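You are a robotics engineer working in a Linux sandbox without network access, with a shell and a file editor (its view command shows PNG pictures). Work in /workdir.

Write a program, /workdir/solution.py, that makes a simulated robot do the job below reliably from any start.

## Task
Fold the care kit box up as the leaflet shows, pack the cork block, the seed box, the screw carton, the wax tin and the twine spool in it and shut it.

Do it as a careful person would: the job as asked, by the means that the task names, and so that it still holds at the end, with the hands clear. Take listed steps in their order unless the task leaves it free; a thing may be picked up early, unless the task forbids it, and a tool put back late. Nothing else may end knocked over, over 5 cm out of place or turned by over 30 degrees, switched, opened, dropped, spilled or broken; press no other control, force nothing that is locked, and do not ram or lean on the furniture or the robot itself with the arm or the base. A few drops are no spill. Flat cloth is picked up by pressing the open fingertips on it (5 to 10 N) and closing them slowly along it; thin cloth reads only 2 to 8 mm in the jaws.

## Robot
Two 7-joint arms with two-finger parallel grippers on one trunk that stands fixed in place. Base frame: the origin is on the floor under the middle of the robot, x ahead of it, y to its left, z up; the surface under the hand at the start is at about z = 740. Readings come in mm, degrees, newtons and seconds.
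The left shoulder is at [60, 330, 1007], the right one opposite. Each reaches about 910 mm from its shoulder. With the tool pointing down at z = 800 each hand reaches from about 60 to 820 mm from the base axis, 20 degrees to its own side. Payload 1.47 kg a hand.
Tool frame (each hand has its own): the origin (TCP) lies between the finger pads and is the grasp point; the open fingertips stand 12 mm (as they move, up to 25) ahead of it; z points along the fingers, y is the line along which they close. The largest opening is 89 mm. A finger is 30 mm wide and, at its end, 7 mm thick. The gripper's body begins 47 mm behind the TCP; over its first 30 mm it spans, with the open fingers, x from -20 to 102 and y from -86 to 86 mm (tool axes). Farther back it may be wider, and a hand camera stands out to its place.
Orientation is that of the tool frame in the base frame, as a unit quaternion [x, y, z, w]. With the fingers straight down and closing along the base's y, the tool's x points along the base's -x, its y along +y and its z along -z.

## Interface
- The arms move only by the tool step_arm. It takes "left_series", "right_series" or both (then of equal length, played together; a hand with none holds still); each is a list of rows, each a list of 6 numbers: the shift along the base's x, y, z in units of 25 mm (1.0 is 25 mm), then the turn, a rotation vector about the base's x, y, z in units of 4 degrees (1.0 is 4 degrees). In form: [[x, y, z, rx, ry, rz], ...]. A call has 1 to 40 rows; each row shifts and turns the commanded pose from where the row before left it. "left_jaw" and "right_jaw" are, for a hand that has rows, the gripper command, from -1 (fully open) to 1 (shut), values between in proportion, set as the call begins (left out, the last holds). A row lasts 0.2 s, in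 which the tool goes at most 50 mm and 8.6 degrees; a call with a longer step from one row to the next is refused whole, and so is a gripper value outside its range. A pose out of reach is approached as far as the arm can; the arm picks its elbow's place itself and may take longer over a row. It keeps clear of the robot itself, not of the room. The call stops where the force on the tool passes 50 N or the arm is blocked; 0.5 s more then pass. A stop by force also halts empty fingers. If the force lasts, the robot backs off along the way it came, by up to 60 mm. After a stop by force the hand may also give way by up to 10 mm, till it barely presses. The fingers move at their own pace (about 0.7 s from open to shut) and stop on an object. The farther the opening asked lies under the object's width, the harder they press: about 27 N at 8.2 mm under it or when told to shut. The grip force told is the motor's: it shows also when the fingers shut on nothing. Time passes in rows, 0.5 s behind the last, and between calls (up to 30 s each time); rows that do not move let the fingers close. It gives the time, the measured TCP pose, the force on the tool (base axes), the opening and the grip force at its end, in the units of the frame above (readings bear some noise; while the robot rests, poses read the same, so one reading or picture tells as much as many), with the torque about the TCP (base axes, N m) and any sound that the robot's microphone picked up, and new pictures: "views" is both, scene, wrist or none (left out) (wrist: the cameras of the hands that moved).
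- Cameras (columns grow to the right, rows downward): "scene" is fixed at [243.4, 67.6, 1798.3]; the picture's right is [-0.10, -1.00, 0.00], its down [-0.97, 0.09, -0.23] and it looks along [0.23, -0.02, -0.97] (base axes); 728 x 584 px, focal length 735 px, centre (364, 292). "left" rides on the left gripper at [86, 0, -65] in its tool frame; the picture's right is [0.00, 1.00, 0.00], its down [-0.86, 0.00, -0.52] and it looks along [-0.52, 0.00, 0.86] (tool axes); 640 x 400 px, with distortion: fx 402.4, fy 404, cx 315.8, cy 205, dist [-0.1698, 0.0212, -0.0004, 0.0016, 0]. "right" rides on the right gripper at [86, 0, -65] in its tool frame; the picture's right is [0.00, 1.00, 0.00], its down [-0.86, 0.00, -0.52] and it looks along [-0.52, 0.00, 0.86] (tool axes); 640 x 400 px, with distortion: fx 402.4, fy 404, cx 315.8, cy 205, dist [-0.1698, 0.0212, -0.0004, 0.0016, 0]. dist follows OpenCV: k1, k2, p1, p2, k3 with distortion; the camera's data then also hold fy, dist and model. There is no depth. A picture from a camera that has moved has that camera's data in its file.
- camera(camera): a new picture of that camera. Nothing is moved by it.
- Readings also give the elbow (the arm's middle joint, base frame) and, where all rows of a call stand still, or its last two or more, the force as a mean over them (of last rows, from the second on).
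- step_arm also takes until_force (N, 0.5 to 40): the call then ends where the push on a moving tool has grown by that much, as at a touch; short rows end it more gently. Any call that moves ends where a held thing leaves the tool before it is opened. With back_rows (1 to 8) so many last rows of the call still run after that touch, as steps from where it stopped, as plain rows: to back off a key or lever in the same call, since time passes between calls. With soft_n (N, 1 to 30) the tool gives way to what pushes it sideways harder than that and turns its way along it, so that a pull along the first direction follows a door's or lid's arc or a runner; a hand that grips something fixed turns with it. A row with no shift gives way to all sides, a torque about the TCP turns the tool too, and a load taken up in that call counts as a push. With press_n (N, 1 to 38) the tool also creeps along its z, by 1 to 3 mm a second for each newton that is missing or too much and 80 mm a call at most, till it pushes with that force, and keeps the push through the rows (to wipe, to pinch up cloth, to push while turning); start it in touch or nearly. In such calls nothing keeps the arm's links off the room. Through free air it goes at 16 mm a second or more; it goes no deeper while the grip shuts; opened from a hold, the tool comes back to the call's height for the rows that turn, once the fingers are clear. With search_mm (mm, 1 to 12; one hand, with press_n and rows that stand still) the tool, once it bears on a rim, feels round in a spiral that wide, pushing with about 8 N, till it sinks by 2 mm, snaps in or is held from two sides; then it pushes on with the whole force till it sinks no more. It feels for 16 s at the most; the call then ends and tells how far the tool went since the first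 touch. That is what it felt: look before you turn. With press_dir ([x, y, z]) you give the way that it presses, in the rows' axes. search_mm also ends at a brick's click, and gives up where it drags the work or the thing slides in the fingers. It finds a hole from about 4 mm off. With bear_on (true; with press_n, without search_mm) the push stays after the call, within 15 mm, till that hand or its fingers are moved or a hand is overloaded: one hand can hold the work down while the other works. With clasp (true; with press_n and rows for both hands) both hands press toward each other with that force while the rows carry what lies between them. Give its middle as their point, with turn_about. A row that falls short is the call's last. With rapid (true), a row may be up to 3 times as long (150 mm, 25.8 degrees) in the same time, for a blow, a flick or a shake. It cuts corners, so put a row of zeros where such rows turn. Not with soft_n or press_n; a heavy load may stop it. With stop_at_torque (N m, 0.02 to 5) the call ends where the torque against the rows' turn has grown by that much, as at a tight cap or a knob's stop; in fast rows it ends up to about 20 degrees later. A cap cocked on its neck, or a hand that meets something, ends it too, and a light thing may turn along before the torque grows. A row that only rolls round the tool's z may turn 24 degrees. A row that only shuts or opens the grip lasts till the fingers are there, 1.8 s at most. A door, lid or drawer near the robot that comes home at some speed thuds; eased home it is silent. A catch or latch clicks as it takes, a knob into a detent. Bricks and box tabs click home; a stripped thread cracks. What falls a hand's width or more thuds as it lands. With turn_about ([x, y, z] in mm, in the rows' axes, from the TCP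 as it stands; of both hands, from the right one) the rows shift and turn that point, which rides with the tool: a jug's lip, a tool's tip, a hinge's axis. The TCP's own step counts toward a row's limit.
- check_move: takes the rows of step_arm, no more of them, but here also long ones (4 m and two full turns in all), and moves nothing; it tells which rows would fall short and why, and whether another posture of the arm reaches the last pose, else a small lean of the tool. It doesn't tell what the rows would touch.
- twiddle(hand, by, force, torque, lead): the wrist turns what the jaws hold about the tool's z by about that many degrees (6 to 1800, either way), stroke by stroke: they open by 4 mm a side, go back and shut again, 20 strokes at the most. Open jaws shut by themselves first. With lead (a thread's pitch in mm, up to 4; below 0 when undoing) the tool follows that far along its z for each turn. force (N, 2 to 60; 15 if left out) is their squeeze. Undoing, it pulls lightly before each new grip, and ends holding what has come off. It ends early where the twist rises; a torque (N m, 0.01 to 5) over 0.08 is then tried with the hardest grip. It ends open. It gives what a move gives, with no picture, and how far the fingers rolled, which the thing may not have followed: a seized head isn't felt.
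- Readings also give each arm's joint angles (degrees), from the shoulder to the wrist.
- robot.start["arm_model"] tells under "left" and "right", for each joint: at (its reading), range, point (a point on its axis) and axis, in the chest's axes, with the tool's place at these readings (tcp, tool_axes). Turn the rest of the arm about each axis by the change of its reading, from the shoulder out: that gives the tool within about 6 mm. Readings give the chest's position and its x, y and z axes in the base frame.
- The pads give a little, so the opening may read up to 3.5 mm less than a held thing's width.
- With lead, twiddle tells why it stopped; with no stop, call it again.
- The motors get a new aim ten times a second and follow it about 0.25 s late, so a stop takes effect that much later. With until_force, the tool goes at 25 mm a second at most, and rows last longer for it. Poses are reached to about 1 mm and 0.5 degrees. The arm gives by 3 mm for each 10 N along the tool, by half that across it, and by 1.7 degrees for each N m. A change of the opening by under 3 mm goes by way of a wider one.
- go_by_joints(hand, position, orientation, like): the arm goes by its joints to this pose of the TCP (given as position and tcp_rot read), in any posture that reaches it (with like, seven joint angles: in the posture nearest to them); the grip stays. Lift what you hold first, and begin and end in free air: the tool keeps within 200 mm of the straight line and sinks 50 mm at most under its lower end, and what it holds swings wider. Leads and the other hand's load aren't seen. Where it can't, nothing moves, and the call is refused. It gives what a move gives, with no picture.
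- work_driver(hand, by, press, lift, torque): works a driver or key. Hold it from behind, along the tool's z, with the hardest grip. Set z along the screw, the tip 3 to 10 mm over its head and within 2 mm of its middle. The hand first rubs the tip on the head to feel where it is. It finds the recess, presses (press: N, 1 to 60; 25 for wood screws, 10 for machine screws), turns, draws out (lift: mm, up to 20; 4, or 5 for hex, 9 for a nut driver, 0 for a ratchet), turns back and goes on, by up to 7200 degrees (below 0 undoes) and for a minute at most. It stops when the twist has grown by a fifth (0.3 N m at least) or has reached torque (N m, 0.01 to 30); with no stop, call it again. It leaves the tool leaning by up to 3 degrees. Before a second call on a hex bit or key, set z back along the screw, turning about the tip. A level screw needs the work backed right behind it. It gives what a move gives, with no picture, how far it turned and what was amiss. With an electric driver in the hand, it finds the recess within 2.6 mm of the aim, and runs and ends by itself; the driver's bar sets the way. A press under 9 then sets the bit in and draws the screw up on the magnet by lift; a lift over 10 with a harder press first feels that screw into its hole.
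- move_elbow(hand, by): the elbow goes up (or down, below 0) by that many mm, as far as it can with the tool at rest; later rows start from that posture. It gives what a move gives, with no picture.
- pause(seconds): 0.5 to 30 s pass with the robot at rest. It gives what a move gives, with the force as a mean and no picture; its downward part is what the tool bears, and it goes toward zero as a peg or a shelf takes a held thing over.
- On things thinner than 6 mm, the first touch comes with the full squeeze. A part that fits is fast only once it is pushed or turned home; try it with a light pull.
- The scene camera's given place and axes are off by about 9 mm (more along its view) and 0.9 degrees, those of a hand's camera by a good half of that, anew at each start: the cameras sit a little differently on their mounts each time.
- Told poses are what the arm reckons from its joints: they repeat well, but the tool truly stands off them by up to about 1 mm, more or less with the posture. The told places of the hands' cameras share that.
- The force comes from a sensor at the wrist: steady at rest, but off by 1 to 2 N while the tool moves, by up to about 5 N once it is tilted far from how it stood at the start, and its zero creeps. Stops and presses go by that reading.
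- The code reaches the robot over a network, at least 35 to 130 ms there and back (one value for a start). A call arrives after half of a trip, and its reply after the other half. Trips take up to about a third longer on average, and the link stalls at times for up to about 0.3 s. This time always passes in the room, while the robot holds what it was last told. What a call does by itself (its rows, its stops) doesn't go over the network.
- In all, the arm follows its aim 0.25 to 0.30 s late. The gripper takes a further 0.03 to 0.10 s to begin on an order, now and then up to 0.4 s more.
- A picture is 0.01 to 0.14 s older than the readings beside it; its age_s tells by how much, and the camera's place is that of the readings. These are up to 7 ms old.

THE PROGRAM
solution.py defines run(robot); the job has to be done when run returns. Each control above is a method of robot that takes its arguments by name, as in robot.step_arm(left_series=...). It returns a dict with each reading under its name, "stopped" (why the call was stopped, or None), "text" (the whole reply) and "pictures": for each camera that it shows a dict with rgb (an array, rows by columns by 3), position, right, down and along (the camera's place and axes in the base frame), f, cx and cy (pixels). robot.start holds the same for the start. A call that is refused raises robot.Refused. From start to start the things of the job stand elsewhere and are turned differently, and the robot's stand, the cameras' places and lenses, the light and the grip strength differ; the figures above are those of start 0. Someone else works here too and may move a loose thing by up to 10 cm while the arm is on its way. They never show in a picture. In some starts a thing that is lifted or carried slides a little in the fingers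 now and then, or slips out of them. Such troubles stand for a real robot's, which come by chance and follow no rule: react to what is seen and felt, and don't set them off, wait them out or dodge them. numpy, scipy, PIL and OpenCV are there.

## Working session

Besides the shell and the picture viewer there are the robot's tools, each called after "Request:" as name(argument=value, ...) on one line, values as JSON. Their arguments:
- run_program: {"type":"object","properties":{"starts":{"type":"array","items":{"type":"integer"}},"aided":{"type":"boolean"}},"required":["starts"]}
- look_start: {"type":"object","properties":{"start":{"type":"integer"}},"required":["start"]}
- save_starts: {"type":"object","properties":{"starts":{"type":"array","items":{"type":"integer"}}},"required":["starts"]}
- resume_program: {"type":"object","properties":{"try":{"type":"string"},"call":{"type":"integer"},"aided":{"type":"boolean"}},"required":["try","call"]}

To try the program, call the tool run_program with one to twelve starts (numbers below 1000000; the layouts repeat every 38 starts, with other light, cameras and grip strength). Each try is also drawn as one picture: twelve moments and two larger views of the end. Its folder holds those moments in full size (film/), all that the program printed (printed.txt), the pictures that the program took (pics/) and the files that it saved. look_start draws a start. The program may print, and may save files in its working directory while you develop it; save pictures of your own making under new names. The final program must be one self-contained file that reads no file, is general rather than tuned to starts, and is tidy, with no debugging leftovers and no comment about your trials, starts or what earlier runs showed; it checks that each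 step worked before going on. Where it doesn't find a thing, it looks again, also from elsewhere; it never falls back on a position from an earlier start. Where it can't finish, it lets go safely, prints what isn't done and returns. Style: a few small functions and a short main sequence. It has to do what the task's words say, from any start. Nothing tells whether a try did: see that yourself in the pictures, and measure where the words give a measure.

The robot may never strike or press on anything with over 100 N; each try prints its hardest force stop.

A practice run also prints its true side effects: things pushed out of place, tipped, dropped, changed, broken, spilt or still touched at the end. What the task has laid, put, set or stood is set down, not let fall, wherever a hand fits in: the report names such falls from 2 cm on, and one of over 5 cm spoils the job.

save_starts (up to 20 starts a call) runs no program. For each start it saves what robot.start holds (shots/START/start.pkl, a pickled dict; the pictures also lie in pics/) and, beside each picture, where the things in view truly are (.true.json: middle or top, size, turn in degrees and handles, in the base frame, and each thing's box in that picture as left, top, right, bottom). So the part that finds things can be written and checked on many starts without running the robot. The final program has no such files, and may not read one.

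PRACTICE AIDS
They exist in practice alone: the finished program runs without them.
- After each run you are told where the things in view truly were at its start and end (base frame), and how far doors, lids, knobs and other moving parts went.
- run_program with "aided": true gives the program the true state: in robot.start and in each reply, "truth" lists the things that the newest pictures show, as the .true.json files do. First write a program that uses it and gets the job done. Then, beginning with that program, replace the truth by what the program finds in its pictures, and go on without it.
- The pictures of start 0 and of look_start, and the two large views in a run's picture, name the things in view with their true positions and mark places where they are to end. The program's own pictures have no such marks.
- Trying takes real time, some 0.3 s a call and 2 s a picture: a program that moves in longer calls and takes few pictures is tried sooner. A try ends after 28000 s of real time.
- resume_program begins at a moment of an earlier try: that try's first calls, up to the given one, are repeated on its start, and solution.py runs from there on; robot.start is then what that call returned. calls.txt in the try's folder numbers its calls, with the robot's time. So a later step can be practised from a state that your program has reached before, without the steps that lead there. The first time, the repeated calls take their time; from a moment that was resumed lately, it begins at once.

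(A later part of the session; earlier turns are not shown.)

```bash
cd /workdir; cat src/a_rig.py src/b_view.py src/c_model.py
```

```text
"""Fold the care kit box, pack the five goods in it and shut it.

Lengths are in mm, angles in degrees. In the box's frame u runs from the middle
of its base toward the lid, v to the left and w up from the table.
"""
import re
from functools import partial

import cv2
import numpy as np
from scipy.optimize import least_squares
from scipy.spatial.transform import Rotation

TABLE = 740.0
CARD = 2.7
TIP = 24.5            # shut fingertips, ahead of the TCP
HALF_FINGER = 15.0
WRIST = 240.0         # wrist, behind the TCP
REACH = 700.0         # wrist, from the shoulder
GIVE = 0.95           # of an arm that bears on the table, for each newton
ALONG, ACROSS, UP = np.eye(3)
SIDE = {"left": 1, "right": -1}
OTHER = {"left": "right", "right": "left"}
SLID_OUT = "left the tool"
SHOULDER = {"left": np.array([60.0, 330.0, 1007.0]), "right": np.array([60.0, -330.0, 1007.0])}


class Trouble(Exception):
    """A step of the job could not be done."""


def require(condition, complaint):
    if not condition:
        raise Trouble(complaint)


# ---------------------------------------------------------------- geometry

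def unit(vector):
    return np.asarray(vector, float) / np.linalg.norm(vector)


def turn(axis, angle):
    return Rotation.from_rotvec(unit(axis) * np.radians(angle)).as_matrix()


def heading(angle):
    return turn(UP, angle)[:, 0]


def bearing(vector):
    return np.degrees(np.arctan2(vector[1], vector[0]))


def wrap(angle, period=360):
    return (angle + period / 2) % period - period / 2


def down(azimuth):
    """Tool axes with the fingers straight down and the camera toward this azimuth."""
    return turn(UP, azimuth) @ np.diag([1.0, -1.0, -1.0])


def outward(hand):
    return down(90 * SIDE[hand])


def tip_ahead(gap):
    """How far the fingertips stand ahead of the TCP at this opening."""
    return 25 - 13 * ((gap - 12) / 77) ** 2


class Frame:
    """A place and a heading on the table."""

    def __init__(self, x, y, yaw=0.0):
        self.x, self.y, self.yaw = x, y, yaw
        self.origin = np.array([x, y, TABLE])
        self.axes = turn(UP, yaw)

    def point(self, local):
        return self.origin + np.asarray(local, float) @ self.axes.T

    def local(self, point):
        return (np.asarray(point, float) - self.origin) @ self.axes

    def is_near(self, other, mm, degrees):
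        return np.linalg.norm(self.origin - other.origin) < mm and abs(wrap(self.yaw - other.yaw)) < degrees

    def tips(self, local, tool):
        """The pose that has the middle of the shut fingertips at this point."""
        return self.point(local - TIP * tool[:, 2]), self.axes @ tool

    def nose(self, local, tool, ahead=TIP):
        """The pose that has the fingertips' edge that faces away from the camera at this point."""
        return self.point(local - ahead * tool[:, 2] + HALF_FINGER * tool[:, 0]), self.axes @ tool

    def pad(self, local, tool, gap):
        """The pose that has the tip of the pad that is nearer to the robot at this point."""
        across = tool[:, 1] * np.sign(tool[0, 1])
        return self.point(local - tip_ahead(gap) * tool[:, 2] + gap / 2 * across), self.axes @ tool


ROOM = Frame(0.0, 0.0)


def roll(hand, position, tool):
    """The camera's azimuth, counted from the way that the arm points."""
    return wrap(bearing(tool[:, 0]) - bearing(position - SHOULDER[hand]))


def within_reach(hand, position, tool):
    """Lean the tool about its fingertips as little as the arm's reach needs."""
    tips = position + TIP * tool[:, 2]
    axis = np.cross(UP, SHOULDER[hand] - position)
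    for lean in range(26):
        leaned = turn(axis, lean) @ tool
        if np.linalg.norm(tips - (TIP + WRIST) * leaned[:, 2] - SHOULDER[hand]) <= REACH:
            break
    return tips - TIP * leaned[:, 2], leaned


def row(shift, spin=(0, 0, 0)):
    return [*(np.asarray(shift, float) / 25), *(np.asarray(spin, float) / 4)]


STILL = row((0, 0, 0))


# ---------------------------------------------------------------- the robot

class Rig:
    """The robot, its latest readings and what is known of its hand cameras."""

    def __init__(self, robot):
        self.robot = robot
        self.now = robot.start
        self.mounts = {hand: np.zeros(6) for hand in SIDE}
        self.bearing = {}

    def call(self, control, **arguments):
        self.now = getattr(self.robot, control)(**arguments)
        return self.now["stopped"]

    def pose(self, hand):
        tool = Rotation.from_quat(self.now[hand + "_tcp_rot"]).as_matrix()
        return np.array(self.now[hand + "_position"], float), tool

    def tips(self, hand):
        position, tool = self.pose(hand)
        return position + TIP * tool[:, 2]

    def force(self, hand):
        return np.array(self.now[hand + "_contact_force"], float)

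    def gap(self, hand):
        return self.now[hand + "_finger_gap"]

    def wound(self, hand):
        """The wrist's roll as it stands, which may be over half a turn."""
        joint = SIDE[hand] * self.now[hand + "_joint angles"][6]
        return joint + wrap(roll(hand, *self.pose(hand)) - joint)

    def raise_elbow(self, hand):
        """Put the elbow back up if rolling the wrist has swung it out."""
        if abs(self.now[hand + "_joint angles"][2]) > 35:
            self.call("move_elbow", hand=hand, by=150)

    def look(self, hand):
        self.raise_elbow(hand)
        view = View(self.robot.camera(camera=hand)["pictures"][hand], hand, self.mounts[hand])
        view.hide_fingers(*self.pose(hand), self.gap(hand))
        return view

    def settle(self, hand, position, tool):
        """Go by the joints to a pose, with the elbow up and the wrist unwound."""
        side = SIDE[hand]
        like = [-side * bearing(position - SHOULDER[hand]), 15, 0, 110, 0, 60, side * roll(hand, position, tool)]
        self.call("go_by_joints", hand=hand, position=position.tolist(),
                  orientation=Rotation.from_matrix(tool).as_quat().tolist(), like=[float(a) for a in like])

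    def rows(self, paths, mm, degrees):
        """Rows that take each hand through its poses, the hands keeping in step."""
        at = {hand: self.pose(hand) for hand in paths}
        rows = {hand: [] for hand in paths}
        for k in range(max(map(len, paths.values()))):
            legs = {}
            for hand, path in paths.items():
                goal = within_reach(hand, *path[min(k, len(path) - 1)])
                spin = Rotation.from_matrix(goal[1] @ at[hand][1].T).as_rotvec()
                legs[hand] = goal[0] - at[hand][0], np.degrees(spin)
                at[hand] = goal
            count = 1 + int(max(max(np.linalg.norm(shift) / mm, np.linalg.norm(spin) / degrees)
                                for shift, spin in legs.values()))
            for hand, (shift, spin) in legs.items():
                rows[hand] += [row(shift / count, spin / count)] * count
        return rows

    def play(self, rows, gap=None, per_call=40, **options):
        """Play the rows; tell why they were stopped, if they were."""
        for first in range(0, len(next(iter(rows.values()))), per_call):
            arguments = {hand + "_series": series[first:first + per_call] for hand, series in rows.items()}
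            if gap is not None and first == 0:
                arguments.update({hand + "_jaw": float(np.clip(1 - gap / 44.5, -1, 1)) for hand in rows})
            stopped = self.call("step_arm", **arguments, **options)
            if stopped:
                return stopped
        return None

    def attempt(self, paths, mm=40, degrees=8, gap=None, rest=0, **options):
        """Move along the paths; tell why their end was not reached, if it wasn't."""
        self.ease_off(*paths)
        rows = self.rows(paths, mm, degrees)
        stopped = self.play({hand: series + [STILL] * rest for hand, series in rows.items()}, gap, **options)
        short = max(np.linalg.norm(self.pose(hand)[0] - within_reach(hand, *path[-1])[0]) for hand, path in paths.items())
        return stopped or ("the place is out of reach" if "out of reach" in self.now["text"] and short > 6 else None)

    def move(self, paths, **options):
        """Move along the paths to their end, also when card slides out of the fingers on the way."""
        for _ in range(4):
            stopped = self.attempt(paths, **options)
            if not stopped or SLID_OUT not in stopped:
                break
            for hand, push in self.bearing.items():
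                if self.force(hand)[2] < np.linalg.norm(push) / 2:
                    self.bear_on(hand, push)
            paths = {hand: path[np.argmin([np.linalg.norm(pose[0] - self.pose(hand)[0]) for pose in path]):]
                     for hand, path in paths.items()}
        require(not stopped, stopped)

    def lifted(self, hand, height):
        """The hand's pose, raised until its fingertips are at least this high."""
        position, tool = self.pose(hand)
        return position + UP * max(0, TABLE + height - self.tips(hand)[2]), tool

    def shifted(self, hand, position):
        """The hand's pose at another place, with the wrist's roll kept."""
        start, tool = self.pose(hand)
        return position, turn(UP, bearing(position - SHOULDER[hand]) - bearing(start - SHOULDER[hand])) @ tool

    def swing(self, hand, position, tool, clear=0):
        """A path up to a clear height and over to a pose, the wrist rolling the way that its joint allows."""
        start, now = self.lifted(hand, clear)
        change = roll(hand, position, tool) - self.wound(hand)
        shares = (0, 1 / 3, 2 / 3) if abs(change) > 120 else (0,)
        return {hand: [(start + (position - start) * share, turn(UP, change * share) @ now) for share in shares]
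                + [(position, tool)]}

    def grip(self, hand, gap):
        self.play({hand: [STILL] * 4}, gap)
        return self.gap(hand)

    def press(self, hand, newtons, direction, rows, **options):
        """Play the rows while pressing, also on from where card slides out of the fingers."""
        for _ in range(4):
            stopped = self.play({hand: rows}, press_n=newtons, press_dir=unit(direction).tolist(), **options)
            if not stopped or SLID_OUT not in stopped:
                break
            rows = rows[int(re.search(r"\d+", stopped).group()) - 1:]
        require(not stopped, stopped)

    def bear_on(self, hand, push):
        """Push with this force and keep pushing while the other hand works."""
        newtons = float(np.linalg.norm(push))
        self.press(hand, newtons, push, [STILL] * 9, bear_on=True)
        self.bearing[hand] = push
        require(self.force(hand)[2] > newtons / 2 and abs(self.tips(hand)[2] - TABLE) < 10,
                "the %s hand doesn't hold the box down" % hand)

    def ease_off(self, *hands):
        """Take a lasting push back the way it was put on, so that the fingers don't drag the card."""
        for hand in hands:
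            if hand in self.bearing:
                self.play({hand: [row(-GIVE * self.bearing.pop(hand) / 3)] * 3})


# ---------------------------------------------------------------- pictures

class View:
    """A hand camera's picture; mount corrects the camera's place and axes, in its own axes."""

    def __init__(self, picture, hand, mount):
        self.picture, self.hand = picture, hand
        self.rgb = np.array(picture["rgb"], np.float32)
        self.place(mount)

    def place(self, mount):
        told = np.column_stack([self.picture[axis] for axis in ("right", "down", "along")])
        self.position = self.picture["position"] + told @ mount[:3]
        self.axes = told @ Rotation.from_rotvec(np.radians(mount[3:])).as_matrix()

    def pixels(self, points):
        seen = (points - self.position) @ self.axes
        depth = np.maximum(seen[..., 2], 1.0)
        x, y = seen[..., 0] / depth, seen[..., 1] / depth
        k1, k2, p1, p2, k3 = self.picture["dist"]
        r = np.minimum(x * x + y * y, 1.6)
        bend = 1 + r * (k1 + r * (k2 + r * k3))
        column = x * bend + 2 * p1 * x * y + p2 * (r + 2 * x * x)
        line = y * bend + 2 * p2 * x * y + p1 * (r + 2 * y * y)
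        return np.stack([self.picture["cx"] + self.picture["f"] * column,
                         self.picture["cy"] + self.picture["fy"] * line], -1)

    def hide_fingers(self, position, tool, gap):
        for side in (-1, 1):
            for wide, thick, end in ((18, 10, tip_ahead(gap) + 2), (10, 17, tip_ahead(gap) - 7)):
                corners = np.array([(x, side * y, z) for x in (-wide, wide) for y in (gap / 2 - 3, gap / 2 + thick)
                                    for z in (-25, end)])
                outline = cv2.convexHull(self.pixels(position + corners @ tool.T).astype(np.int32))
                cv2.fillConvexPoly(self.rgb, outline, (np.nan,) * 3)

    def colours(self, points, blur=0.7):
        """The colours at a 2-D array of points; NaN where the picture doesn't show them."""
        pixels = np.clip(self.pixels(points), -50, 5000).astype(np.float32)
        smooth = cv2.GaussianBlur(self.rgb, (0, 0), blur)
        return cv2.remap(smooth, pixels, None, cv2.INTER_LINEAR, borderValue=(np.nan,) * 3)

    def brightness(self, points, blur=0.7):
        return self.colours(points, blur).mean(-1) + 10


def tint(colours):
    """Warmth, greenness and lightness, on a log scale."""
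    red, green, blue = np.moveaxis(np.log(colours + 5), -1, 0)
    return np.stack([red - blue, green - (red + blue) / 2, (red + green + blue) / 3], -1)


def grid(xs, ys, height):
    return np.stack(np.broadcast_arrays(xs[:, None], ys[None, :], TABLE + height), -1)


# ---------------------------------------------------------------- finding outlines

# Card is lighter than the table, and yellower than the floor.
CARD_SHADES = np.array([(1 / 3, 1 / 3, 1 / 3), (0.7, 0.7, -0.9), (1, 0, -1)]).T


def edge_points(lines, height=CARD, spacing=7):
    """Rows of point and normal along lines (u0, v0, u1, v1) that have the brighter side on their left."""
    rows = []
    for u0, v0, u1, v1 in lines:
        count = max(1, round(np.hypot(u1 - u0, v1 - v0) / spacing))
        for share in (np.arange(count) + 0.5) / count:
            rows.append([u0 + share * (u1 - u0), v0 + share * (v1 - v0), height, *unit([v1 - v0, u0 - u1, 0])])
    return np.array(rows)


def on_side(hand, edges):
    """Edges on the left of the box, or their twins on the right."""
    return edges * np.tile([1, SIDE[hand], 1], 2)


def both_sides(edges):
    return np.vstack([on_side(hand, edges) for hand in SIDE])


def slopes(views, xs, ys, height):
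    """How clearly the level plane at this height gets brighter along x and along y."""
    total, count = 0.0, 0.0
    for view in views:
        colours = view.colours(grid(xs, ys, height), blur=0.7 * (xs[1] - xs[0]))
        light = np.log(np.maximum(colours @ CARD_SHADES[:, 1], 0) + 10)
        slope = np.array(np.gradient(light))
        slope /= np.hypot(*slope) + 0.08
        total, count = total + np.nan_to_num(slope), count + np.isfinite(slope)
    return (total / np.maximum(count, 1)).astype(np.float32)


def search(views, edges, around, span, yaws, step):
    """The frame, within span of a place, in which the pictures show these edges best."""
    inner = int(span / step)
    outer = inner + int(np.hypot(edges[:, 0], edges[:, 1]).max() / step) + 2
    offsets = step * np.arange(-outer, outer + 1)
    maps = {w: slopes(views, around.x + offsets, around.y + offsets, w) for w in set(edges[:, 2])}
    best, size = (-np.inf, None), 2 * inner + 1
    for yaw in yaws:
        axes = turn(UP, yaw)
        cells = np.round(edges[:, :3] @ axes.T / step).astype(int) + outer - inner
        score = np.zeros((size, size), np.float32)
        for (i, j, _), (nx, ny, _), w in zip(cells, (edges[:, 3:] @ axes.T).tolist(), edges[:, 2]):
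            score -= nx * maps[w][0, i:i + size, j:j + size] + ny * maps[w][1, i:i + size, j:j + size]
        i, j = np.unravel_index(score.argmax(), score.shape)
        if score[i, j] > best[0]:
            best = score[i, j], Frame(around.x + (i - inner) * step, around.y + (j - inner) * step, yaw)
    return best[1]


def trace(view, edges, frame, window):
    """For each edge point: how far along its normal the edge shows (NaN if it doesn't), and if it is in sight."""
    steps = np.arange(-window - 1.5, window + 1.6, 0.25)
    lines = edges[:, None, :3] + steps[:, None] * edges[:, None, 3:]
    along = np.cross(edges[:, None, 3:], UP)
    colours = np.mean([view.colours(frame.point(lines + shift * along)) for shift in (-2.4, -1.2, 0, 1.2, 2.4)], 0)
    in_sight = np.isfinite(colours).all((1, 2))
    shades = np.maximum(np.nan_to_num(colours) @ CARD_SHADES, 0) + 12
    inside, outside = shades[:, :-12], shades[:, 12:]
    peak = (inside - outside + shades[:, 4:-8] - shades[:, 8:-4]).max(-1).argmax(1)
    clear = (inside / outside).max(-1)[np.arange(len(peak)), peak] > 1.1
    found = in_sight & clear & (peak > 0) & (peak < inside.shape[1] - 1)
    return np.where(found, steps[peak + 6], np.nan), in_sight & (shades[..., 0].max(1) > 55)


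def refine(views, edges, frame, mounts=None, windows=(4, 2.5)):
    """Fit the frame to the traced edges; with mounts given, fit the cameras' mounts as well."""
    hands = list(mounts or ())
    for window in windows:
        marks = []
        for view in views:
            offset = trace(view, edges, frame, window)[0]
            model, offset = edges[np.isfinite(offset)], offset[np.isfinite(offset), None]
            spots = model[:, :3] + offset * model[:, 3:]
            pixels = view.pixels(frame.point(spots))
            along = view.pixels(frame.point(spots + np.cross(model[:, 3:], UP))) - pixels
            across = along[:, ::-1] * [1, -1] / np.linalg.norm(along, axis=1, keepdims=True)
            marks.append((view, model[:, :3], pixels, across))

        def misfit(values):
            for k, hand in enumerate(hands):
                for view in views:
                    if view.hand == hand:
                        view.place(values[3 + 6 * k:9 + 6 * k])
            moved = Frame(*values[:3])
            errors = [((view.pixels(moved.point(points)) - pixels) * across).sum(1)
                      for view, points, pixels, across in marks]
            return np.concatenate(errors + [(values - first) * inertia])

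        first = np.concatenate([[frame.x, frame.y, frame.yaw]] + [mounts[hand] for hand in hands])
        inertia = np.repeat([0.05] + [0.3, 1] * len(hands), 3)
        values = least_squares(misfit, first, loss="cauchy", f_scale=window / 3, x_scale="jac").x
        misfit(values)
        frame = Frame(*values[:3])
        for k, hand in enumerate(hands):
            mounts[hand] = values[3 + 6 * k:9 + 6 * k]
    return frame


def agreement(views, edges, frame):
    """The share of the edge points in sight that lie on an edge, in the direction where it is least."""
    matched, seen = np.zeros(2), np.zeros(2)
    for view in views:
        offset, in_sight = trace(view, edges, frame, 3.5)
        matched += (edges[np.abs(np.nan_to_num(offset, nan=9)) < 1.8, 3:5] ** 2).sum(0)
        seen += (edges[in_sight, 3:5] ** 2).sum(0)
    return (matched / np.maximum(seen, 8)).min()


def shows(view, edges, frame, within=3):
    """Whether the picture shows most of these edges."""
    return np.mean(np.abs(np.nan_to_num(trace(view, edges, frame, within + 1)[0], nan=99)) < within) > 0.5


def fold_angle(view, frame, hinge, out, up, spots, least, sign=1):
    """How far a panel is folded from out toward up: where its edge, swung through the picture, meets a step in light.

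    The spots on its edge are given as lengths along the hinge and away from it. With no step, the least angle is told.
    """
    angles = np.arange(least - 2, 120)
    arc = np.outer(np.cos(np.radians(angles)), out) + np.outer(np.sin(np.radians(angles)), up)
    light = view.brightness(frame.point([hinge + along * np.cross(out, up) + away * arc for along, away in spots]))
    steps = sign * np.nan_to_num(light[:, 4:] - light[:, :-4]).mean(0)
    return angles[2 + steps.argmax()] if steps.max() > 14 else least


# ---------------------------------------------------------------- the box

# The left half of each panel's cut edge while it lies flat.
CUTS = {
    "flap": edge_points([(290.6, 0, 290.6, 79), (287.9, 81.7, 256.8, 92.2)]),
    "wing": edge_points([(247.6, 101.7, 236.7, 129.6), (231.7, 132.2, 162.7, 132.2),
                         (158.8, 130.4, 146.7, 124), (146.7, 124, 134.2, 115.1)]),
    "back wall": edge_points([(115, 101.7, 78, 101.7)]),
    "front wall": edge_points([(-78, 101.7, -115, 101.7)]),
    "back ear": edge_points([(121.9, 116, 121.9, 132), (117.3, 135.2, 101.1, 143.2), (97, 142.9, 72, 142.9)]),
    "side": edge_points([(69, 145, -69, 145)]),
    "front ear": edge_points([(-73, 142.9, -104, 142.9), (-108.1, 142.1, -124.1, 134.1), (-126.4, 132, -126.4, 107)]),
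    "inner wall": edge_points([(-129.3, 98.7, -163.3, 96.2), (-164.8, 95, -164.8, 76),
                               (-167.8, 70, -167.8, 42), (-164.8, 36, -164.8, 0)]),
    "slot": edge_points([(-65, 73, -65, 40), (-69.4, 40, -69.4, 73)]),
}
BEHIND_EARS = ("front wall", "back wall")
BLANK = both_sides(np.vstack([cut for panel, cut in CUTS.items() if panel not in BEHIND_EARS]))
BREADTH = (-168, -127, -126, 120, 238, 256, 291), (100, 102, 147, 147, 135, 96, 84)
# What the left camera sees of the folded tray: the front wall's top, and the near side's top and foot.
WALL_TOP = edge_points([(-75.4, 90, -75.4, -90), (-68.1, -90, -68.1, 90)], height=46, spacing=14)
WALL_MIDDLE = WALL_TOP[np.abs(WALL_TOP[:, 1]) < 45]
TRAY = np.vstack([WALL_TOP, edge_points([(62, 103, -60, 103)], height=44.8),
                  edge_points([(62, 101.5, -60, 101.5)], height=0, spacing=12)])
BACK_HINGE = np.array([74, 0, CARD / 2])
FLAP_HINGE = np.array([256, 0, CARD / 2])
WALL, LID, FLAP = 43.3, 138.7, 35.0


def slant(angle):
    """The direction that rises from u toward w by this angle."""
    return np.array([np.cos(np.radians(angle)), 0, np.sin(np.radians(angle))])


def on_lid(angle, along):
    """The point this far along the lid's outer face, the lid folded by this angle on an upright back wall."""
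    return BACK_HINGE + WALL * slant(90.5) + along * slant(90.5 + angle) + CARD / 2 * slant(0.5 + angle)


def flanks(*lines):
    """Points along lines on the left of the box, and their twins on the right."""
    return both_sides(edge_points(lines, height=0))[:, :3]


WALLS = flanks((-70, 0, -70, 102), (-70, 102, 70, 102), (70, 102, 70, 60))

# What the box and the hands need of the table at each stage.
TRAY_ROOM = np.vstack([BLANK[:, :3], flanks((20, 178, -20, 178))])
LID_ROOM = flanks((-76, 110, 130, 110), (130, 132, 290, 132), (180, 166, 216, 166), (290, 50, 420, 50))
PACKING_ROOM = flanks((-76, 112, 80, 112), (90, 150, 215, 150), (215, 60, 360, 60))
```

```bash
cd /workdir; cat src/d_ground.py src/e_job.py src/f_fold.py
```

```text
# ---------------------------------------------------------------- the table

class Ground:
    """The table as the survey shows it: its wood's colour, its front edge and the room between things."""

    STEP = 4.0
    RIM = 8.0         # of a thing, that may pass for wood
    XS, YS = np.arange(200, 1000, STEP), np.arange(-720, 640, STEP)

    def __init__(self, views, blank):
        beside = blank.point(BLANK[:, :3] + 12 * BLANK[:, 3:])[None]
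        self.wood = {hand: np.nanmedian([tint(view.colours(beside)) for view in views if view.hand == hand], (0, 1, 2))
                     for hand in SIDE}
        cells = grid(self.XS, self.YS, 0)
        tints = np.array([tint(view.colours(cells, blur=2)) - self.wood[view.hand] for view in views])
        seen = np.isfinite(tints[..., 0]).sum(0)
        bare = ((tints[..., 0] > -0.17) & (np.abs(tints[..., 1]) < 0.11)).sum(0) >= 0.4 * seen
        u, v, _ = np.moveaxis(blank.local(cells), -1, 0)
        counted = (seen > 0) & ((np.abs(u - 62) > 235) | (np.abs(v) > 150))
        share = (bare & counted).sum(1) / np.maximum(counted.sum(1), 1)
        first = 3 + np.argmax((share[6:] + share[5:-1] - share[1:-5] - share[:-6])[:80])
        self.edge = self.XS[first]
        bare[:first + 3] = True
        card = (np.abs(u - 62) < 232) & (np.abs(v) < np.interp(u, *BREADTH))
        unlike = np.abs(tints - np.nanmedian(tints[:, card], (0, 1)))
        bare |= card & (((unlike[..., 0] < 0.35) & (unlike[..., 1] < 0.18)).sum(0) >= 0.4 * seen)
        cores = cv2.morphologyEx((~bare).astype(np.uint8), cv2.MORPH_OPEN, np.ones((5, 5)))
        things = cv2.morphologyEx(cv2.dilate(cores, np.ones((7, 7))) & ~bare, cv2.MORPH_CLOSE, np.ones((15, 15)))
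        self.room = self.STEP * (cv2.distanceTransform(1 - things, cv2.DIST_L2, 5)
                                 - cv2.distanceTransform(things, cv2.DIST_L2, 5)) - self.RIM

    def block(self, point):
        """Note that a finger has met a thing here."""
        distance = np.hypot(self.XS[:, None] - point[0], self.YS[None, :] - point[1])
        self.room = np.minimum(self.room, distance - HALF_FINGER - self.RIM)

    def clearance(self, points):
        """How far these points are from the nearest thing; below 0 inside one."""
        i = np.clip(np.round((points[..., 0] - self.XS[0]) / self.STEP).astype(int), 0, len(self.XS) - 1)
        j = np.clip(np.round((points[..., 1] - self.YS[0]) / self.STEP).astype(int), 0, len(self.YS) - 1)
        return self.room[i, j]

    def place(self, x, outline):
        """The frame at this x that keeps the outline clear of things, as near to both arms as may be."""
        def cost(frame):
            return abs(frame.y + 140) + 10 * max(0, 10 - self.clearance(frame.point(outline)).min())
        return min((Frame(x, y) for y in np.arange(-320, -60, self.STEP)), key=cost)

    def skirt(self, start, shift, spin):
        """The frame that is shifted and turned so much from start, set aside as the things on the way ask."""
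        def cost(aside):
            x, y = np.array([start.x, start.y]) + shift + aside
            frames = [Frame(start.x + part * (x - start.x), start.y + part * (y - start.y), start.yaw + part * spin)
                      for part in (0.5, 1)]
            overlap = sum(max(0, 10 - self.clearance(frame.point(BLANK[::3, :3])).min()) for frame in frames)
            return np.linalg.norm(aside) + 10 * overlap + 10 * max(0, self.edge + 40 - x), frames[1]
        asides = [np.array([dx, dy]) for dx in range(-80, 81, 10) for dy in range(-80, 81, 10) if np.hypot(dx, dy) < 81]
        return min(map(cost, asides), key=lambda pair: pair[0])[1]

    def waypoint(self, start, goal):
        """Where to slide the blank next: straight out from under a thing that lies on it, or else toward the goal."""
        if self.clearance(start.point(BLANK[:, :3])).min() < -20:
            free = self.skirt(start, 0, 0)
            if not free.is_near(start, 25, 1):
                return free
        shift, spin = (goal.origin - start.origin)[:2], wrap(goal.yaw - start.yaw)
        share = min(1, 110 / (np.linalg.norm(shift) + 1e-6), 25 / (abs(spin) + 1e-6))
        return goal if share == 1 else self.skirt(start, share * shift, share * spin)


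# ---------------------------------------------------------------- the job's state

TRAVEL = 66           # fingertips pass over everything that stands on the table
LOOK = 146
FORWARD, BACKWARD = down(0), down(180)
SURVEY = {"right": [(400, -200, 275, 180), (480, -120, 195, 90), (560, -200, 235, 0), (500, -260, 125, -90)],
          "left": [(420, 200, 275, 180), (400, -80, 235, 180), (450, -150, 155, -90), (520, -60, 195, 0),
                   (500, -40, 115, 90)]}
PARKED = {"right": ROOM.tips((480, -480, 180), outward("right")), "left": ROOM.tips((480, 200, 180), outward("left"))}


class Job:
    """The robot, the table, where the box stands and what has been done to it."""

    def __init__(self, robot):
        self.rig = Rig(robot)
        self.ground = None
        self.box = self.station = ROOM
        self.placing = None
        self.flat = {(panel, hand) for panel in CUTS if panel not in BEHIND_EARS for hand in SIDE}
        self.goods = {data[0]: Good(*data) for data in GOODS}

    def edges(self, hand):
        """The box's edges that this hand's camera can go by."""
        flat = [on_side(side, CUTS[panel]) for panel, side in sorted(self.flat)]
        return np.vstack(flat + ([] if ("slot", hand) in self.flat else [on_side(hand, TRAY)]))

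    def lift(self, *panels, hands=tuple(SIDE)):
        """Note that these panels no longer lie flat."""
        self.flat -= {(panel, hand) for panel in panels for hand in hands}

    def lies_flat(self, view, panel):
        return shows(view, on_side(view.hand, CUTS[panel]), self.box)

    def is_moved(self):
        return not self.box.is_near(self.station, 25, 8)

    def go(self, hand, points, tool=None, **options):
        """Take the fingertips through points of the box's frame."""
        tool = outward(hand) if tool is None else tool
        self.rig.move({hand: [self.box.tips(point, tool) for point in points]}, **options)

    def rise(self, *hands, height=TRAVEL):
        self.rig.move({hand: [self.rig.lifted(hand, height)] for hand in hands})

    def hover(self, hand, u, v, height=LOOK):
        """The path up and over to a place beside or above the box; the hand turns with the box only so far."""
        tool = turn(UP, np.clip(self.box.yaw, -25, 25) - self.box.yaw) @ outward(hand)
        return self.rig.swing(hand, *self.box.tips((u, v, height), tool), clear=TRAVEL)

    def recognise(self, view):
        """Find the box anew in a picture: near where it stood and, unless it is right there, farther off too."""
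        edges, best, found = self.edges(view.hand), 0.5, None
        for span, spin, step, doubt in ((12, 5, 1.5, 0), (140, 45, 3, 0.12)):
            yaws = self.box.yaw + np.arange(-spin, spin + 0.1, step / 2)
            frame = refine([view], edges, search([view], edges, self.box, span, yaws, step))
            quality = agreement([view], edges, frame) - doubt
            if quality > best:
                best, found = quality, frame
            if found and (best > 0.88 or found.is_near(self.box, 4, 1.5)):
                break
        self.box = found or self.box
        return bool(found)

    def locate(self, hand, u, v):
        """Look at the box from above this place, and from higher up if it doesn't show."""
        for height in (LOOK, LOOK + 60, LOOK + 120):
            self.rig.move(self.hover(hand, u, v, height), gap=0)
            view = self.rig.look(hand)
            if self.recognise(view):
                return view
        raise Trouble("the box is not to be seen")

    def confirm(self, hand, u, v):
        view = self.locate(hand, u, v)
        require(not self.is_moved(), "the box has been moved")
        return view

    def bear_on(self, hand, newtons, against=(0, 0, 0)):
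        """Press down and keep pressing; the slant toward the shoulder makes up for the arm's give."""
        inward = unit((SHOULDER[hand] - self.rig.tips(hand)) * [1, 1, 0])
        self.rig.bear_on(hand, newtons * unit(0.33 * inward + self.box.axes @ against - UP))

    def pin(self, hand, look, spot, against=(0, 0, 0), lean=0):
        """Look with one hand, and pin the box down with the other, braced against the push that is to come."""
        other = OTHER[hand]
        self.rig.move(self.hover(hand, *look) | self.hover(other, *spot, TRAVEL), gap=0)
        self.confirm(hand, *look)
        self.go(other, [(*spot, TRAVEL), (*spot, 8.5)], turn(ACROSS, -lean) @ outward(other), mm=20)
        self.bear_on(other, 35, against)
        return self.confirm(hand, *look)


# ---------------------------------------------------------------- finding and placing the blank

def survey(job):
    """Look at the table with both hands; find the blank, the cameras' mounts and the free room."""
    rig = job.rig
    for shift in ((0, 0, 0), (40, 40, 30)):
        poses = {hand: [ROOM.tips(np.add(stop[:3], shift), down(stop[3])) for stop in SURVEY[hand]] for hand in SIDE}
        for hand in SIDE:
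            rig.settle(hand, *poses[hand][0])
        views = []
        for hand in ("right", "left"):
            for pose in poses[hand]:
                rig.move({hand: [pose]}, gap=89)
                views.append(rig.look(hand))
            if hand == "right":
                rig.move({hand: [PARKED[hand]]})
        blank = search(views, BLANK[::2], Frame(540, -100), 320, range(-180, 180, 3), 4)
        blank = refine(views, BLANK, blank, rig.mounts, windows=(10, 7, 4, 2.5, 2))
        if all(agreement([view for view in views if view.hand == hand], BLANK, blank) > 0.5 for hand in SIDE):
            job.box, job.station, job.ground = blank, blank, Ground(views, blank)
            return
        rig.mounts = {hand: np.zeros(6) for hand in SIDE}
    raise Trouble("the flat box is not to be seen")


def slide_blank(job, goal):
    """Slide the blank under two fingertips that press on its small panels, in short strokes so that the push stays even."""
    spots = [(u, v * SIDE[hand], 0) for panel, u, v in (("front ear", -98, 123), ("back ear", 96, 123), ("wing", 198, 114))
             for hand in SIDE if (panel, hand) in job.flat]

    def cost(pair):
        left, right = (np.array([job.box.point(spot), goal.point(spot)]) for spot in pair)
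        far = max(np.linalg.norm(left - SHOULDER["left"], axis=1).max(), np.linalg.norm(right - SHOULDER["right"], axis=1).max())
        overhang = job.ground.edge + 28 - min(left[:, 0].min(), right[:, 0].min())
        crowding = 150 - (left[:, 1] - right[:, 1]).min()
        return max(far, 700) - 0.3 * np.linalg.norm(left[0] - right[0]) + 20 * max(0, overhang, crowding)

    pair = dict(zip(SIDE, min(((left, right) for left in spots for right in spots), key=cost)))

    def poses(frame, height):
        return {hand: ROOM.tips(frame.point(spot) + UP * (height - TABLE), outward(hand)) for hand, spot in pair.items()}

    job.rig.move({hand: [job.rig.lifted(hand, TRAVEL), poses(job.box, TRAVEL)[hand], poses(job.box, 18)[hand]]
                  for hand in pair}, gap=0)
    job.rig.move({hand: [pose] for hand, pose in poses(job.box, 6).items()}, mm=5)
    way = [Frame(job.box.x + part * (goal.x - job.box.x), job.box.y + part * (goal.y - job.box.y),
                 job.box.yaw + part * wrap(goal.yaw - job.box.yaw)) for part in (0.5, 1)]
    rows = job.rig.rows({hand: [poses(frame, 6)[hand] for frame in way] for hand in pair}, mm=8, degrees=3)
    job.rig.play({hand: [STILL] * 6 + series for hand, series in rows.items()},
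                 per_call=3, press_n=14, press_dir=[0, 0, -1])
    job.box = goal
    job.rise(*pair)


def place_blank(job):
    """Bring the blank square in front of the robot, where both hands reach all round it."""
    goal = job.ground.place(max(460, job.ground.edge + 50), TRAY_ROOM)
    for _ in range(12):
        room = [job.ground.clearance(frame.point(TRAY_ROOM)).min() for frame in (job.box, goal)]
        if job.box.is_near(goal, 16, 4) and room[0] > min(0, room[1] - 8):
            return
        slide_blank(job, job.ground.waypoint(job.box, goal))
        job.locate("right", *job.box.local(job.box.point((40, 0, 0)) - 130 * ACROSS)[:2])
    require(job.box.is_near(goal, 30, 10), "the flat box doesn't slide into reach")


def true_cameras(job):
    """Fit the cameras' mounts once more, from where they look while the hands work."""
    job.rig.move(job.hover("left", 0, 135) | job.hover("right", 0, -135))
    views = [job.confirm(hand, 0, 135 * SIDE[hand]) for hand in SIDE]
    job.box = refine(views, BLANK, job.box, job.rig.mounts, windows=(5, 3, 2))


# ---------------------------------------------------------------- folding the tray

def arc_rows(inward, radius, start, end, count):
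    """Rows along which the free edge of a panel swings up."""
    angles = np.radians(np.linspace(start, end, count + 1))
    points = radius * (np.outer(-np.cos(angles), inward) + np.outer(np.sin(angles), UP))
    return [row(step) for step in np.diff(points, axis=0)]


def pry_up(job, hand, edge, out, tool, radius, newtons, angle=45):
    """Press the side of the fingers against a flat panel's edge and take it up by friction."""
    outside = edge + (HALF_FINGER + 4) * out
    sag = 6 if job.box.point(edge)[0] < job.ground.edge - 25 else 0
    job.go(hand, [outside + TRAVEL * UP, outside + 18 * UP], tool, gap=0)
    job.rig.attempt({hand: [job.box.tips(outside - (1 + sag) * UP, tool)]}, mm=4, rest=1, until_force=7)
    if job.rig.tips(hand)[2] > TABLE + 5:
        job.ground.block(job.rig.tips(hand))
        job.placing = None
        raise Trouble("a thing lies beside the box")
    inward = -job.box.axes @ out
    job.rig.press(hand, newtons, inward, [STILL] * 7 + arc_rows(inward, radius, 0, angle, 9))


def panel_angle(job, view, hinge, out, length, least=66):
    spots = [(along, length) for along in range(-32, 33, 4)]
    return fold_angle(view, job.box, hinge + CARD / 2 * UP, out, UP, spots, least)


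def fold_panel(job, view, panel, hinge, tool, length, top, wait, newtons=15):
    """Pry a panel up, get under it and push it past upright, since it springs back."""
    hand, out = view.hand, tool[:, 0]

    def at(away, up):
        return hinge + (away + HALF_FINGER) * out + up * UP

    def under(angle, radius, up):
        cos, sin = np.cos(np.radians(angle)), np.sin(np.radians(angle))
        return at(radius * cos + CARD / 2 * sin, radius * sin + CARD / 2 * (1 - cos) + up)

    if job.lies_flat(view, panel) or panel_angle(job, view, hinge, out, length, least=5) < 25:
        pry_up(job, hand, hinge + length * out, out, tool, length, newtons)
        job.rig.play({hand: arc_rows(-job.box.axes @ out, length, 48, 75, 5)})
        job.go(hand, [at(0.8 * length, length + 4), at(length + 4, length - 8), at(length + 4, 8)], tool, mm=20)
    else:
        job.go(hand, [at(length + 4, TRAVEL), at(length + 4, 8)], tool)
    over = list(zip(np.linspace(90, top, 5), np.linspace(0.7 * length, length - 8, 5)))
    job.go(hand, [under(angle, length, -14) for angle in (25, 40, 60)]
           + [under(angle, radius, -1) for angle, radius in over], tool, mm=9, rest=wait)
    job.go(hand, [under(angle, radius, 2) for angle, radius in over[-2::-1]]
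           + [under(60, length, -8), at(0.6 * length, TRAVEL)], tool, mm=20)


def fold_side(job, hand):
    side = SIDE[hand]
    hinge, look = 101.5 * side * ACROSS, (0, 135 * side)
    view = job.pin(hand, look, (0, -45 * side), 0.15 * side * ACROSS)
    job.lift("side", "front ear", "back ear", hands=[hand])
    fold_panel(job, view, "side", hinge, outward(hand), 43.5, 150, 25)
    require(panel_angle(job, job.locate(hand, *look), hinge, side * ACROSS, 43.5) > 75, "the side doesn't stay up")


def sweep_ear(job, hand, end):
    """Swing the ear at one end (-1 front, 1 back) of a standing side inward, past square."""
    side = SIDE[hand]

    def behind(angle, off=0, height=11):
        cos, sin = np.cos(np.radians(angle)), np.sin(np.radians(angle))
        along, normal = np.array([end * cos, -side * sin]), np.array([end * sin, side * cos])
        finger = normal / np.maximum(np.abs(normal), 0.5) * [9, HALF_FINGER]
        return (*([end * 70.8, side * 103] + 38 * along + (CARD / 2 + off) * normal + finger), height)

    job.go(hand, [behind(-5, 18, TRAVEL), behind(-5, 18)], mm=30)
    job.go(hand, [behind(angle) for angle in np.linspace(0, 152, 11)], mm=12, rest=12)
    job.go(hand, [behind(134), behind(115), behind(95), behind(78, 3), behind(78, 3, TRAVEL)], mm=25)


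def fold_ears(job, hand):
    side = SIDE[hand]
    job.pin(hand, (0, 135 * side), (0, -70 * side))
    for end in (-1, 1):
        sweep_ear(job, hand, end)
    view = job.locate(hand, 0, 135 * side)
    require(all(job.lies_flat(view, panel) for panel in BEHIND_EARS), "the ears don't stay in")
    job.flat |= {(panel, hand) for panel in BEHIND_EARS}


def crease_front_wall(job):
    """Pry the inner wall up and crease it at the wall's top, which leaves a corner to push on."""
    job.pin("right", (0, -135), (48, 72), -0.15 * ALONG)
    job.lift("front wall", "inner wall")
    job.go("right", [(-184, -25, TRAVEL + 30)], FORWARD)
    pry_up(job, "right", np.array([-164.8, -25, 0]), -ALONG, FORWARD, 90, 10, angle=30)
    job.go("right", [(-155, -25, 44), (-130, -25, 44), (-112, -25, 40), (-91, -25, 33)], FORWARD, mm=6, rest=4)
    job.go("right", [(-115, -25, 45), (-140, -25, 75), (-140, -40, 90)], FORWARD, mm=20)
    require(not job.lies_flat(job.locate("right", 0, -135), "inner wall"), "the inner wall doesn't come up")


def astride(job, hand, gap, *points, tilt=0):
    """A path of the outer pad of a hand that straddles the front wall."""
    v, tool = {"left": 77, "right": -54}[hand], turn(ACROSS, -tilt) @ outward(hand)
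    return {hand: [job.box.pad((u, v, w), tool, gap) for u, w in points]}


def raise_front_wall(job):
    """Push the front wall up with one pad, catching the inner wall under the palm; the other finger then pins the base."""
    rig, path = job.rig, partial(astride, job, "right")
    view = job.pin("right", (60, -130), (48, 72), -0.15 * ALONG)
    rig.move(path(89, (-146, 85), (-146, 14)), gap=89)
    rig.move(path(64, (-129, 12), (-125, 3.5)), mm=6, gap=64)
    if job.lies_flat(view, "front wall"):
        inward = job.box.axes @ ALONG
        rig.press("right", 12, inward, [STILL] * 6 + arc_rows(inward, 43, 5, 50, 10))
    else:
        rig.move(path(64, (-108, 8), (-100, 24)), mm=6)
    rig.move(path(64, (-96, 34), (-91, 35)), mm=6)
    rig.move(path(64, (-85, 30), (-81, 14), (-78.5, 3), tilt=12), mm=6, degrees=4)
    rig.move(path(64, (-78, 3)), degrees=4)
    job.bear_on("right", 20)
    require(rig.tips("right")[2] < TABLE + 2, "the inner wall keeps the right hand off the base")


def roll_inner_wall(job):
    """Roll the inner wall down under one fingertip, and hold it there."""
    rig, path = job.rig, partial(astride, job, "left")
    job.locate("left", 60, 130)
    job.go("left", [(-67, 100, 100)], gap=50)
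    rig.move(path(50, (-92, 75)))
    rig.move(path(50, (-92, 44), (-93, 34), (-97, 24), (-97, 10), (-96, 3)), mm=5, rest=1)
    rig.move(path(26, (-78, 3.5)), gap=26, rest=2)
    rig.move(path(22, (-77, 3.5)), gap=0, rest=2)
    require(rig.gap("left") < 33, "the inner wall doesn't roll in")


def pinch_tabs_home(job):
    """Pinch the double wall with both hands, rocking them while the tabs still scrape on the base."""
    rig = job.rig

    def both(gap, u, tilt=0):
        return astride(job, "left", gap, (u, 3.5), tilt=tilt) | astride(job, "right", gap, (u, 3.5), tilt=tilt)

    rig.move(astride(job, "right", 26, (-78, 3.5)), gap=26, rest=2)
    rig.move(both(14, -76), gap=0, rest=4)
    for tilt in (6, 12, 0, 12):
        if rig.gap("left") > 12:
            rig.move(both(14, -76, tilt), rest=3)
    rig.move(both(10, -75.4), rest=2)
    rig.play({hand: [STILL] * 4 for hand in SIDE}, gap=35)
    job.rise(*SIDE)


def lock_front_wall(job):
    raise_front_wall(job)
    roll_inner_wall(job)
    pinch_tabs_home(job)
    job.rig.move(job.hover("left", 0, 190) | job.hover("right", 60, -130))
    require(shows(job.locate("right", 60, -130), WALL_MIDDLE, job.box, within=6), "the tabs don't lock")
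    job.lift("slot")


# ---------------------------------------------------------------- folding the lid

def grip_front_wall(job):
    job.rig.move(job.hover("left", -70.7, 70, TRAVEL), gap=35)
    job.go("left", [(-70.7, 70, 20)], mm=20)
    require(6 < job.rig.grip("left", 0) < 13, "the front wall is not in the left hand")


def release_front_wall(job):
    job.rig.grip("left", 35)
    job.rig.move(job.hover("left", -20, 190))


def slide_tray(job, goal):
    """Slide the box by its front wall."""
    job.rig.move(job.hover("right", 20, -200))
    grip_front_wall(job)
    position, tool = job.rig.pose("left")
    job.rig.move({"left": [(goal.point(job.box.local(position)), goal.axes @ job.box.axes.T @ tool)],
                  "right": [goal.tips((20, -200, LOOK), outward("right"))]}, mm=12, degrees=2, rest=1)
    job.box = goal
    release_front_wall(job)
    job.locate("right", 20, -130)
    require(job.box.is_near(goal, 16, 5), "the box doesn't slide along")


def place_for_lid(job):
    slide_tray(job, job.ground.place(max(400, job.ground.edge - 10), LID_ROOM))


def place_for_packing(job):
    slide_tray(job, job.ground.place(max(470, job.ground.edge + 78), PACKING_ROOM))


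def fold_wing(job, hand):
    side = SIDE[hand]
    hinge, look = np.array([198, 96.3 * side, 0]), (150, 135 * side)
    view = job.pin(hand, look, (180, -48 * side), 0.15 * side * ACROSS)
    job.lift("wing", hands=[hand])
    fold_panel(job, view, "wing", hinge, outward(hand), 35.9, 154, 25)
    require(panel_angle(job, job.locate(hand, *look), hinge, side * ACROSS, 35.9) > 78, "the wing doesn't stay up")


def fold_flap(job):
    def look_from_behind():
        job.go("right", [(290, -20, LOOK)], FORWARD)
        return job.rig.look("right")

    hinge = np.array([256, -20, 0])
    job.pin("right", (150, -135), (180, 25), 0.15 * ALONG, lean=20)
    job.lift("flap")
    fold_panel(job, look_from_behind(), "flap", hinge, FORWARD, 34.6, 100, 2, newtons=18)
    job.locate("right", 150, -135)
    require(panel_angle(job, look_from_behind(), hinge, ALONG, 34.6, least=-10) > 25, "the flap doesn't stay up")


def lift_lid_by_flap(job):
    """Pinch the flap, bend it just enough, and lift the lid by it until a finger fits under."""
    rig, tool = job.rig, outward("right")
    job.go("right", [(266, -50, TRAVEL)], gap=60)
    job.go("right", [(266, -50, 11.5)])
    job.go("right", [(258, -50, 11.5)], gap=20, rest=2)
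    job.go("right", [(256, -50, 11.5)], gap=0, rest=3)
    require(1.2 < rig.gap("right") < 7, "the flap is not in the right hand")
    held = job.box.local(rig.pose("right")[0]) - FLAP_HINGE

    def lifted(angle, lean, pull=3, off=0):
        tilt = turn(ACROSS, -lean)
        hinge = BACK_HINGE + (WALL + LID + pull) * slant(angle)
        return job.box.point(hinge + tilt @ (held + off * UP)), job.box.axes @ tilt @ tool

    rig.move({"right": [lifted(0, 14, pull=0), lifted(0, 30, pull=0)]}, degrees=4, rest=15)
    rig.move({"right": [lifted(angle, 0.6 * angle) for angle in (5, 15, 30, 45, 55)]}, mm=14, degrees=4, rest=10)
    rig.move({"right": [lifted(40, 18), lifted(25, 3)]}, mm=14, degrees=4)
    rig.grip("right", 45)
    rig.move({"right": [lifted(25, 3, off=45)]})


def push_back_wall_up(job):
    """Push the lid forward from behind, so that the back wall folds, and let it spring back."""
    def path(*points):
        return {"right": [job.box.nose((u, -40, w), FORWARD) for u, w in points]}

    arc = [(BACK_HINGE + 176 * slant(angle) - 19 * UP)[::2] for angle in (26, 32, 40, 50)]
    job.rig.move(path((230, 170), (278, 130), (276, 40)), gap=0)
    job.rig.move(path((255, 45), *arc, (150, 125), (110, 140), (70, 142), (30, 135)), mm=12, rest=5)
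    job.rig.move(path((110, 145), (200, 130), (250, 170)), mm=25)


def raise_back_wall(job):
    job.rig.move(job.hover("left", 0, 135) | job.hover("right", 60, -135))
    job.confirm("right", 60, -135)
    grip_front_wall(job)
    job.lift("back wall")
    lift_lid_by_flap(job)
    push_back_wall_up(job)
    job.go("right", [(120, -230, 170)])
    release_front_wall(job)
    require(not job.lies_flat(job.locate("right", 20, -130), "back wall"), "the back wall doesn't stay up")
```

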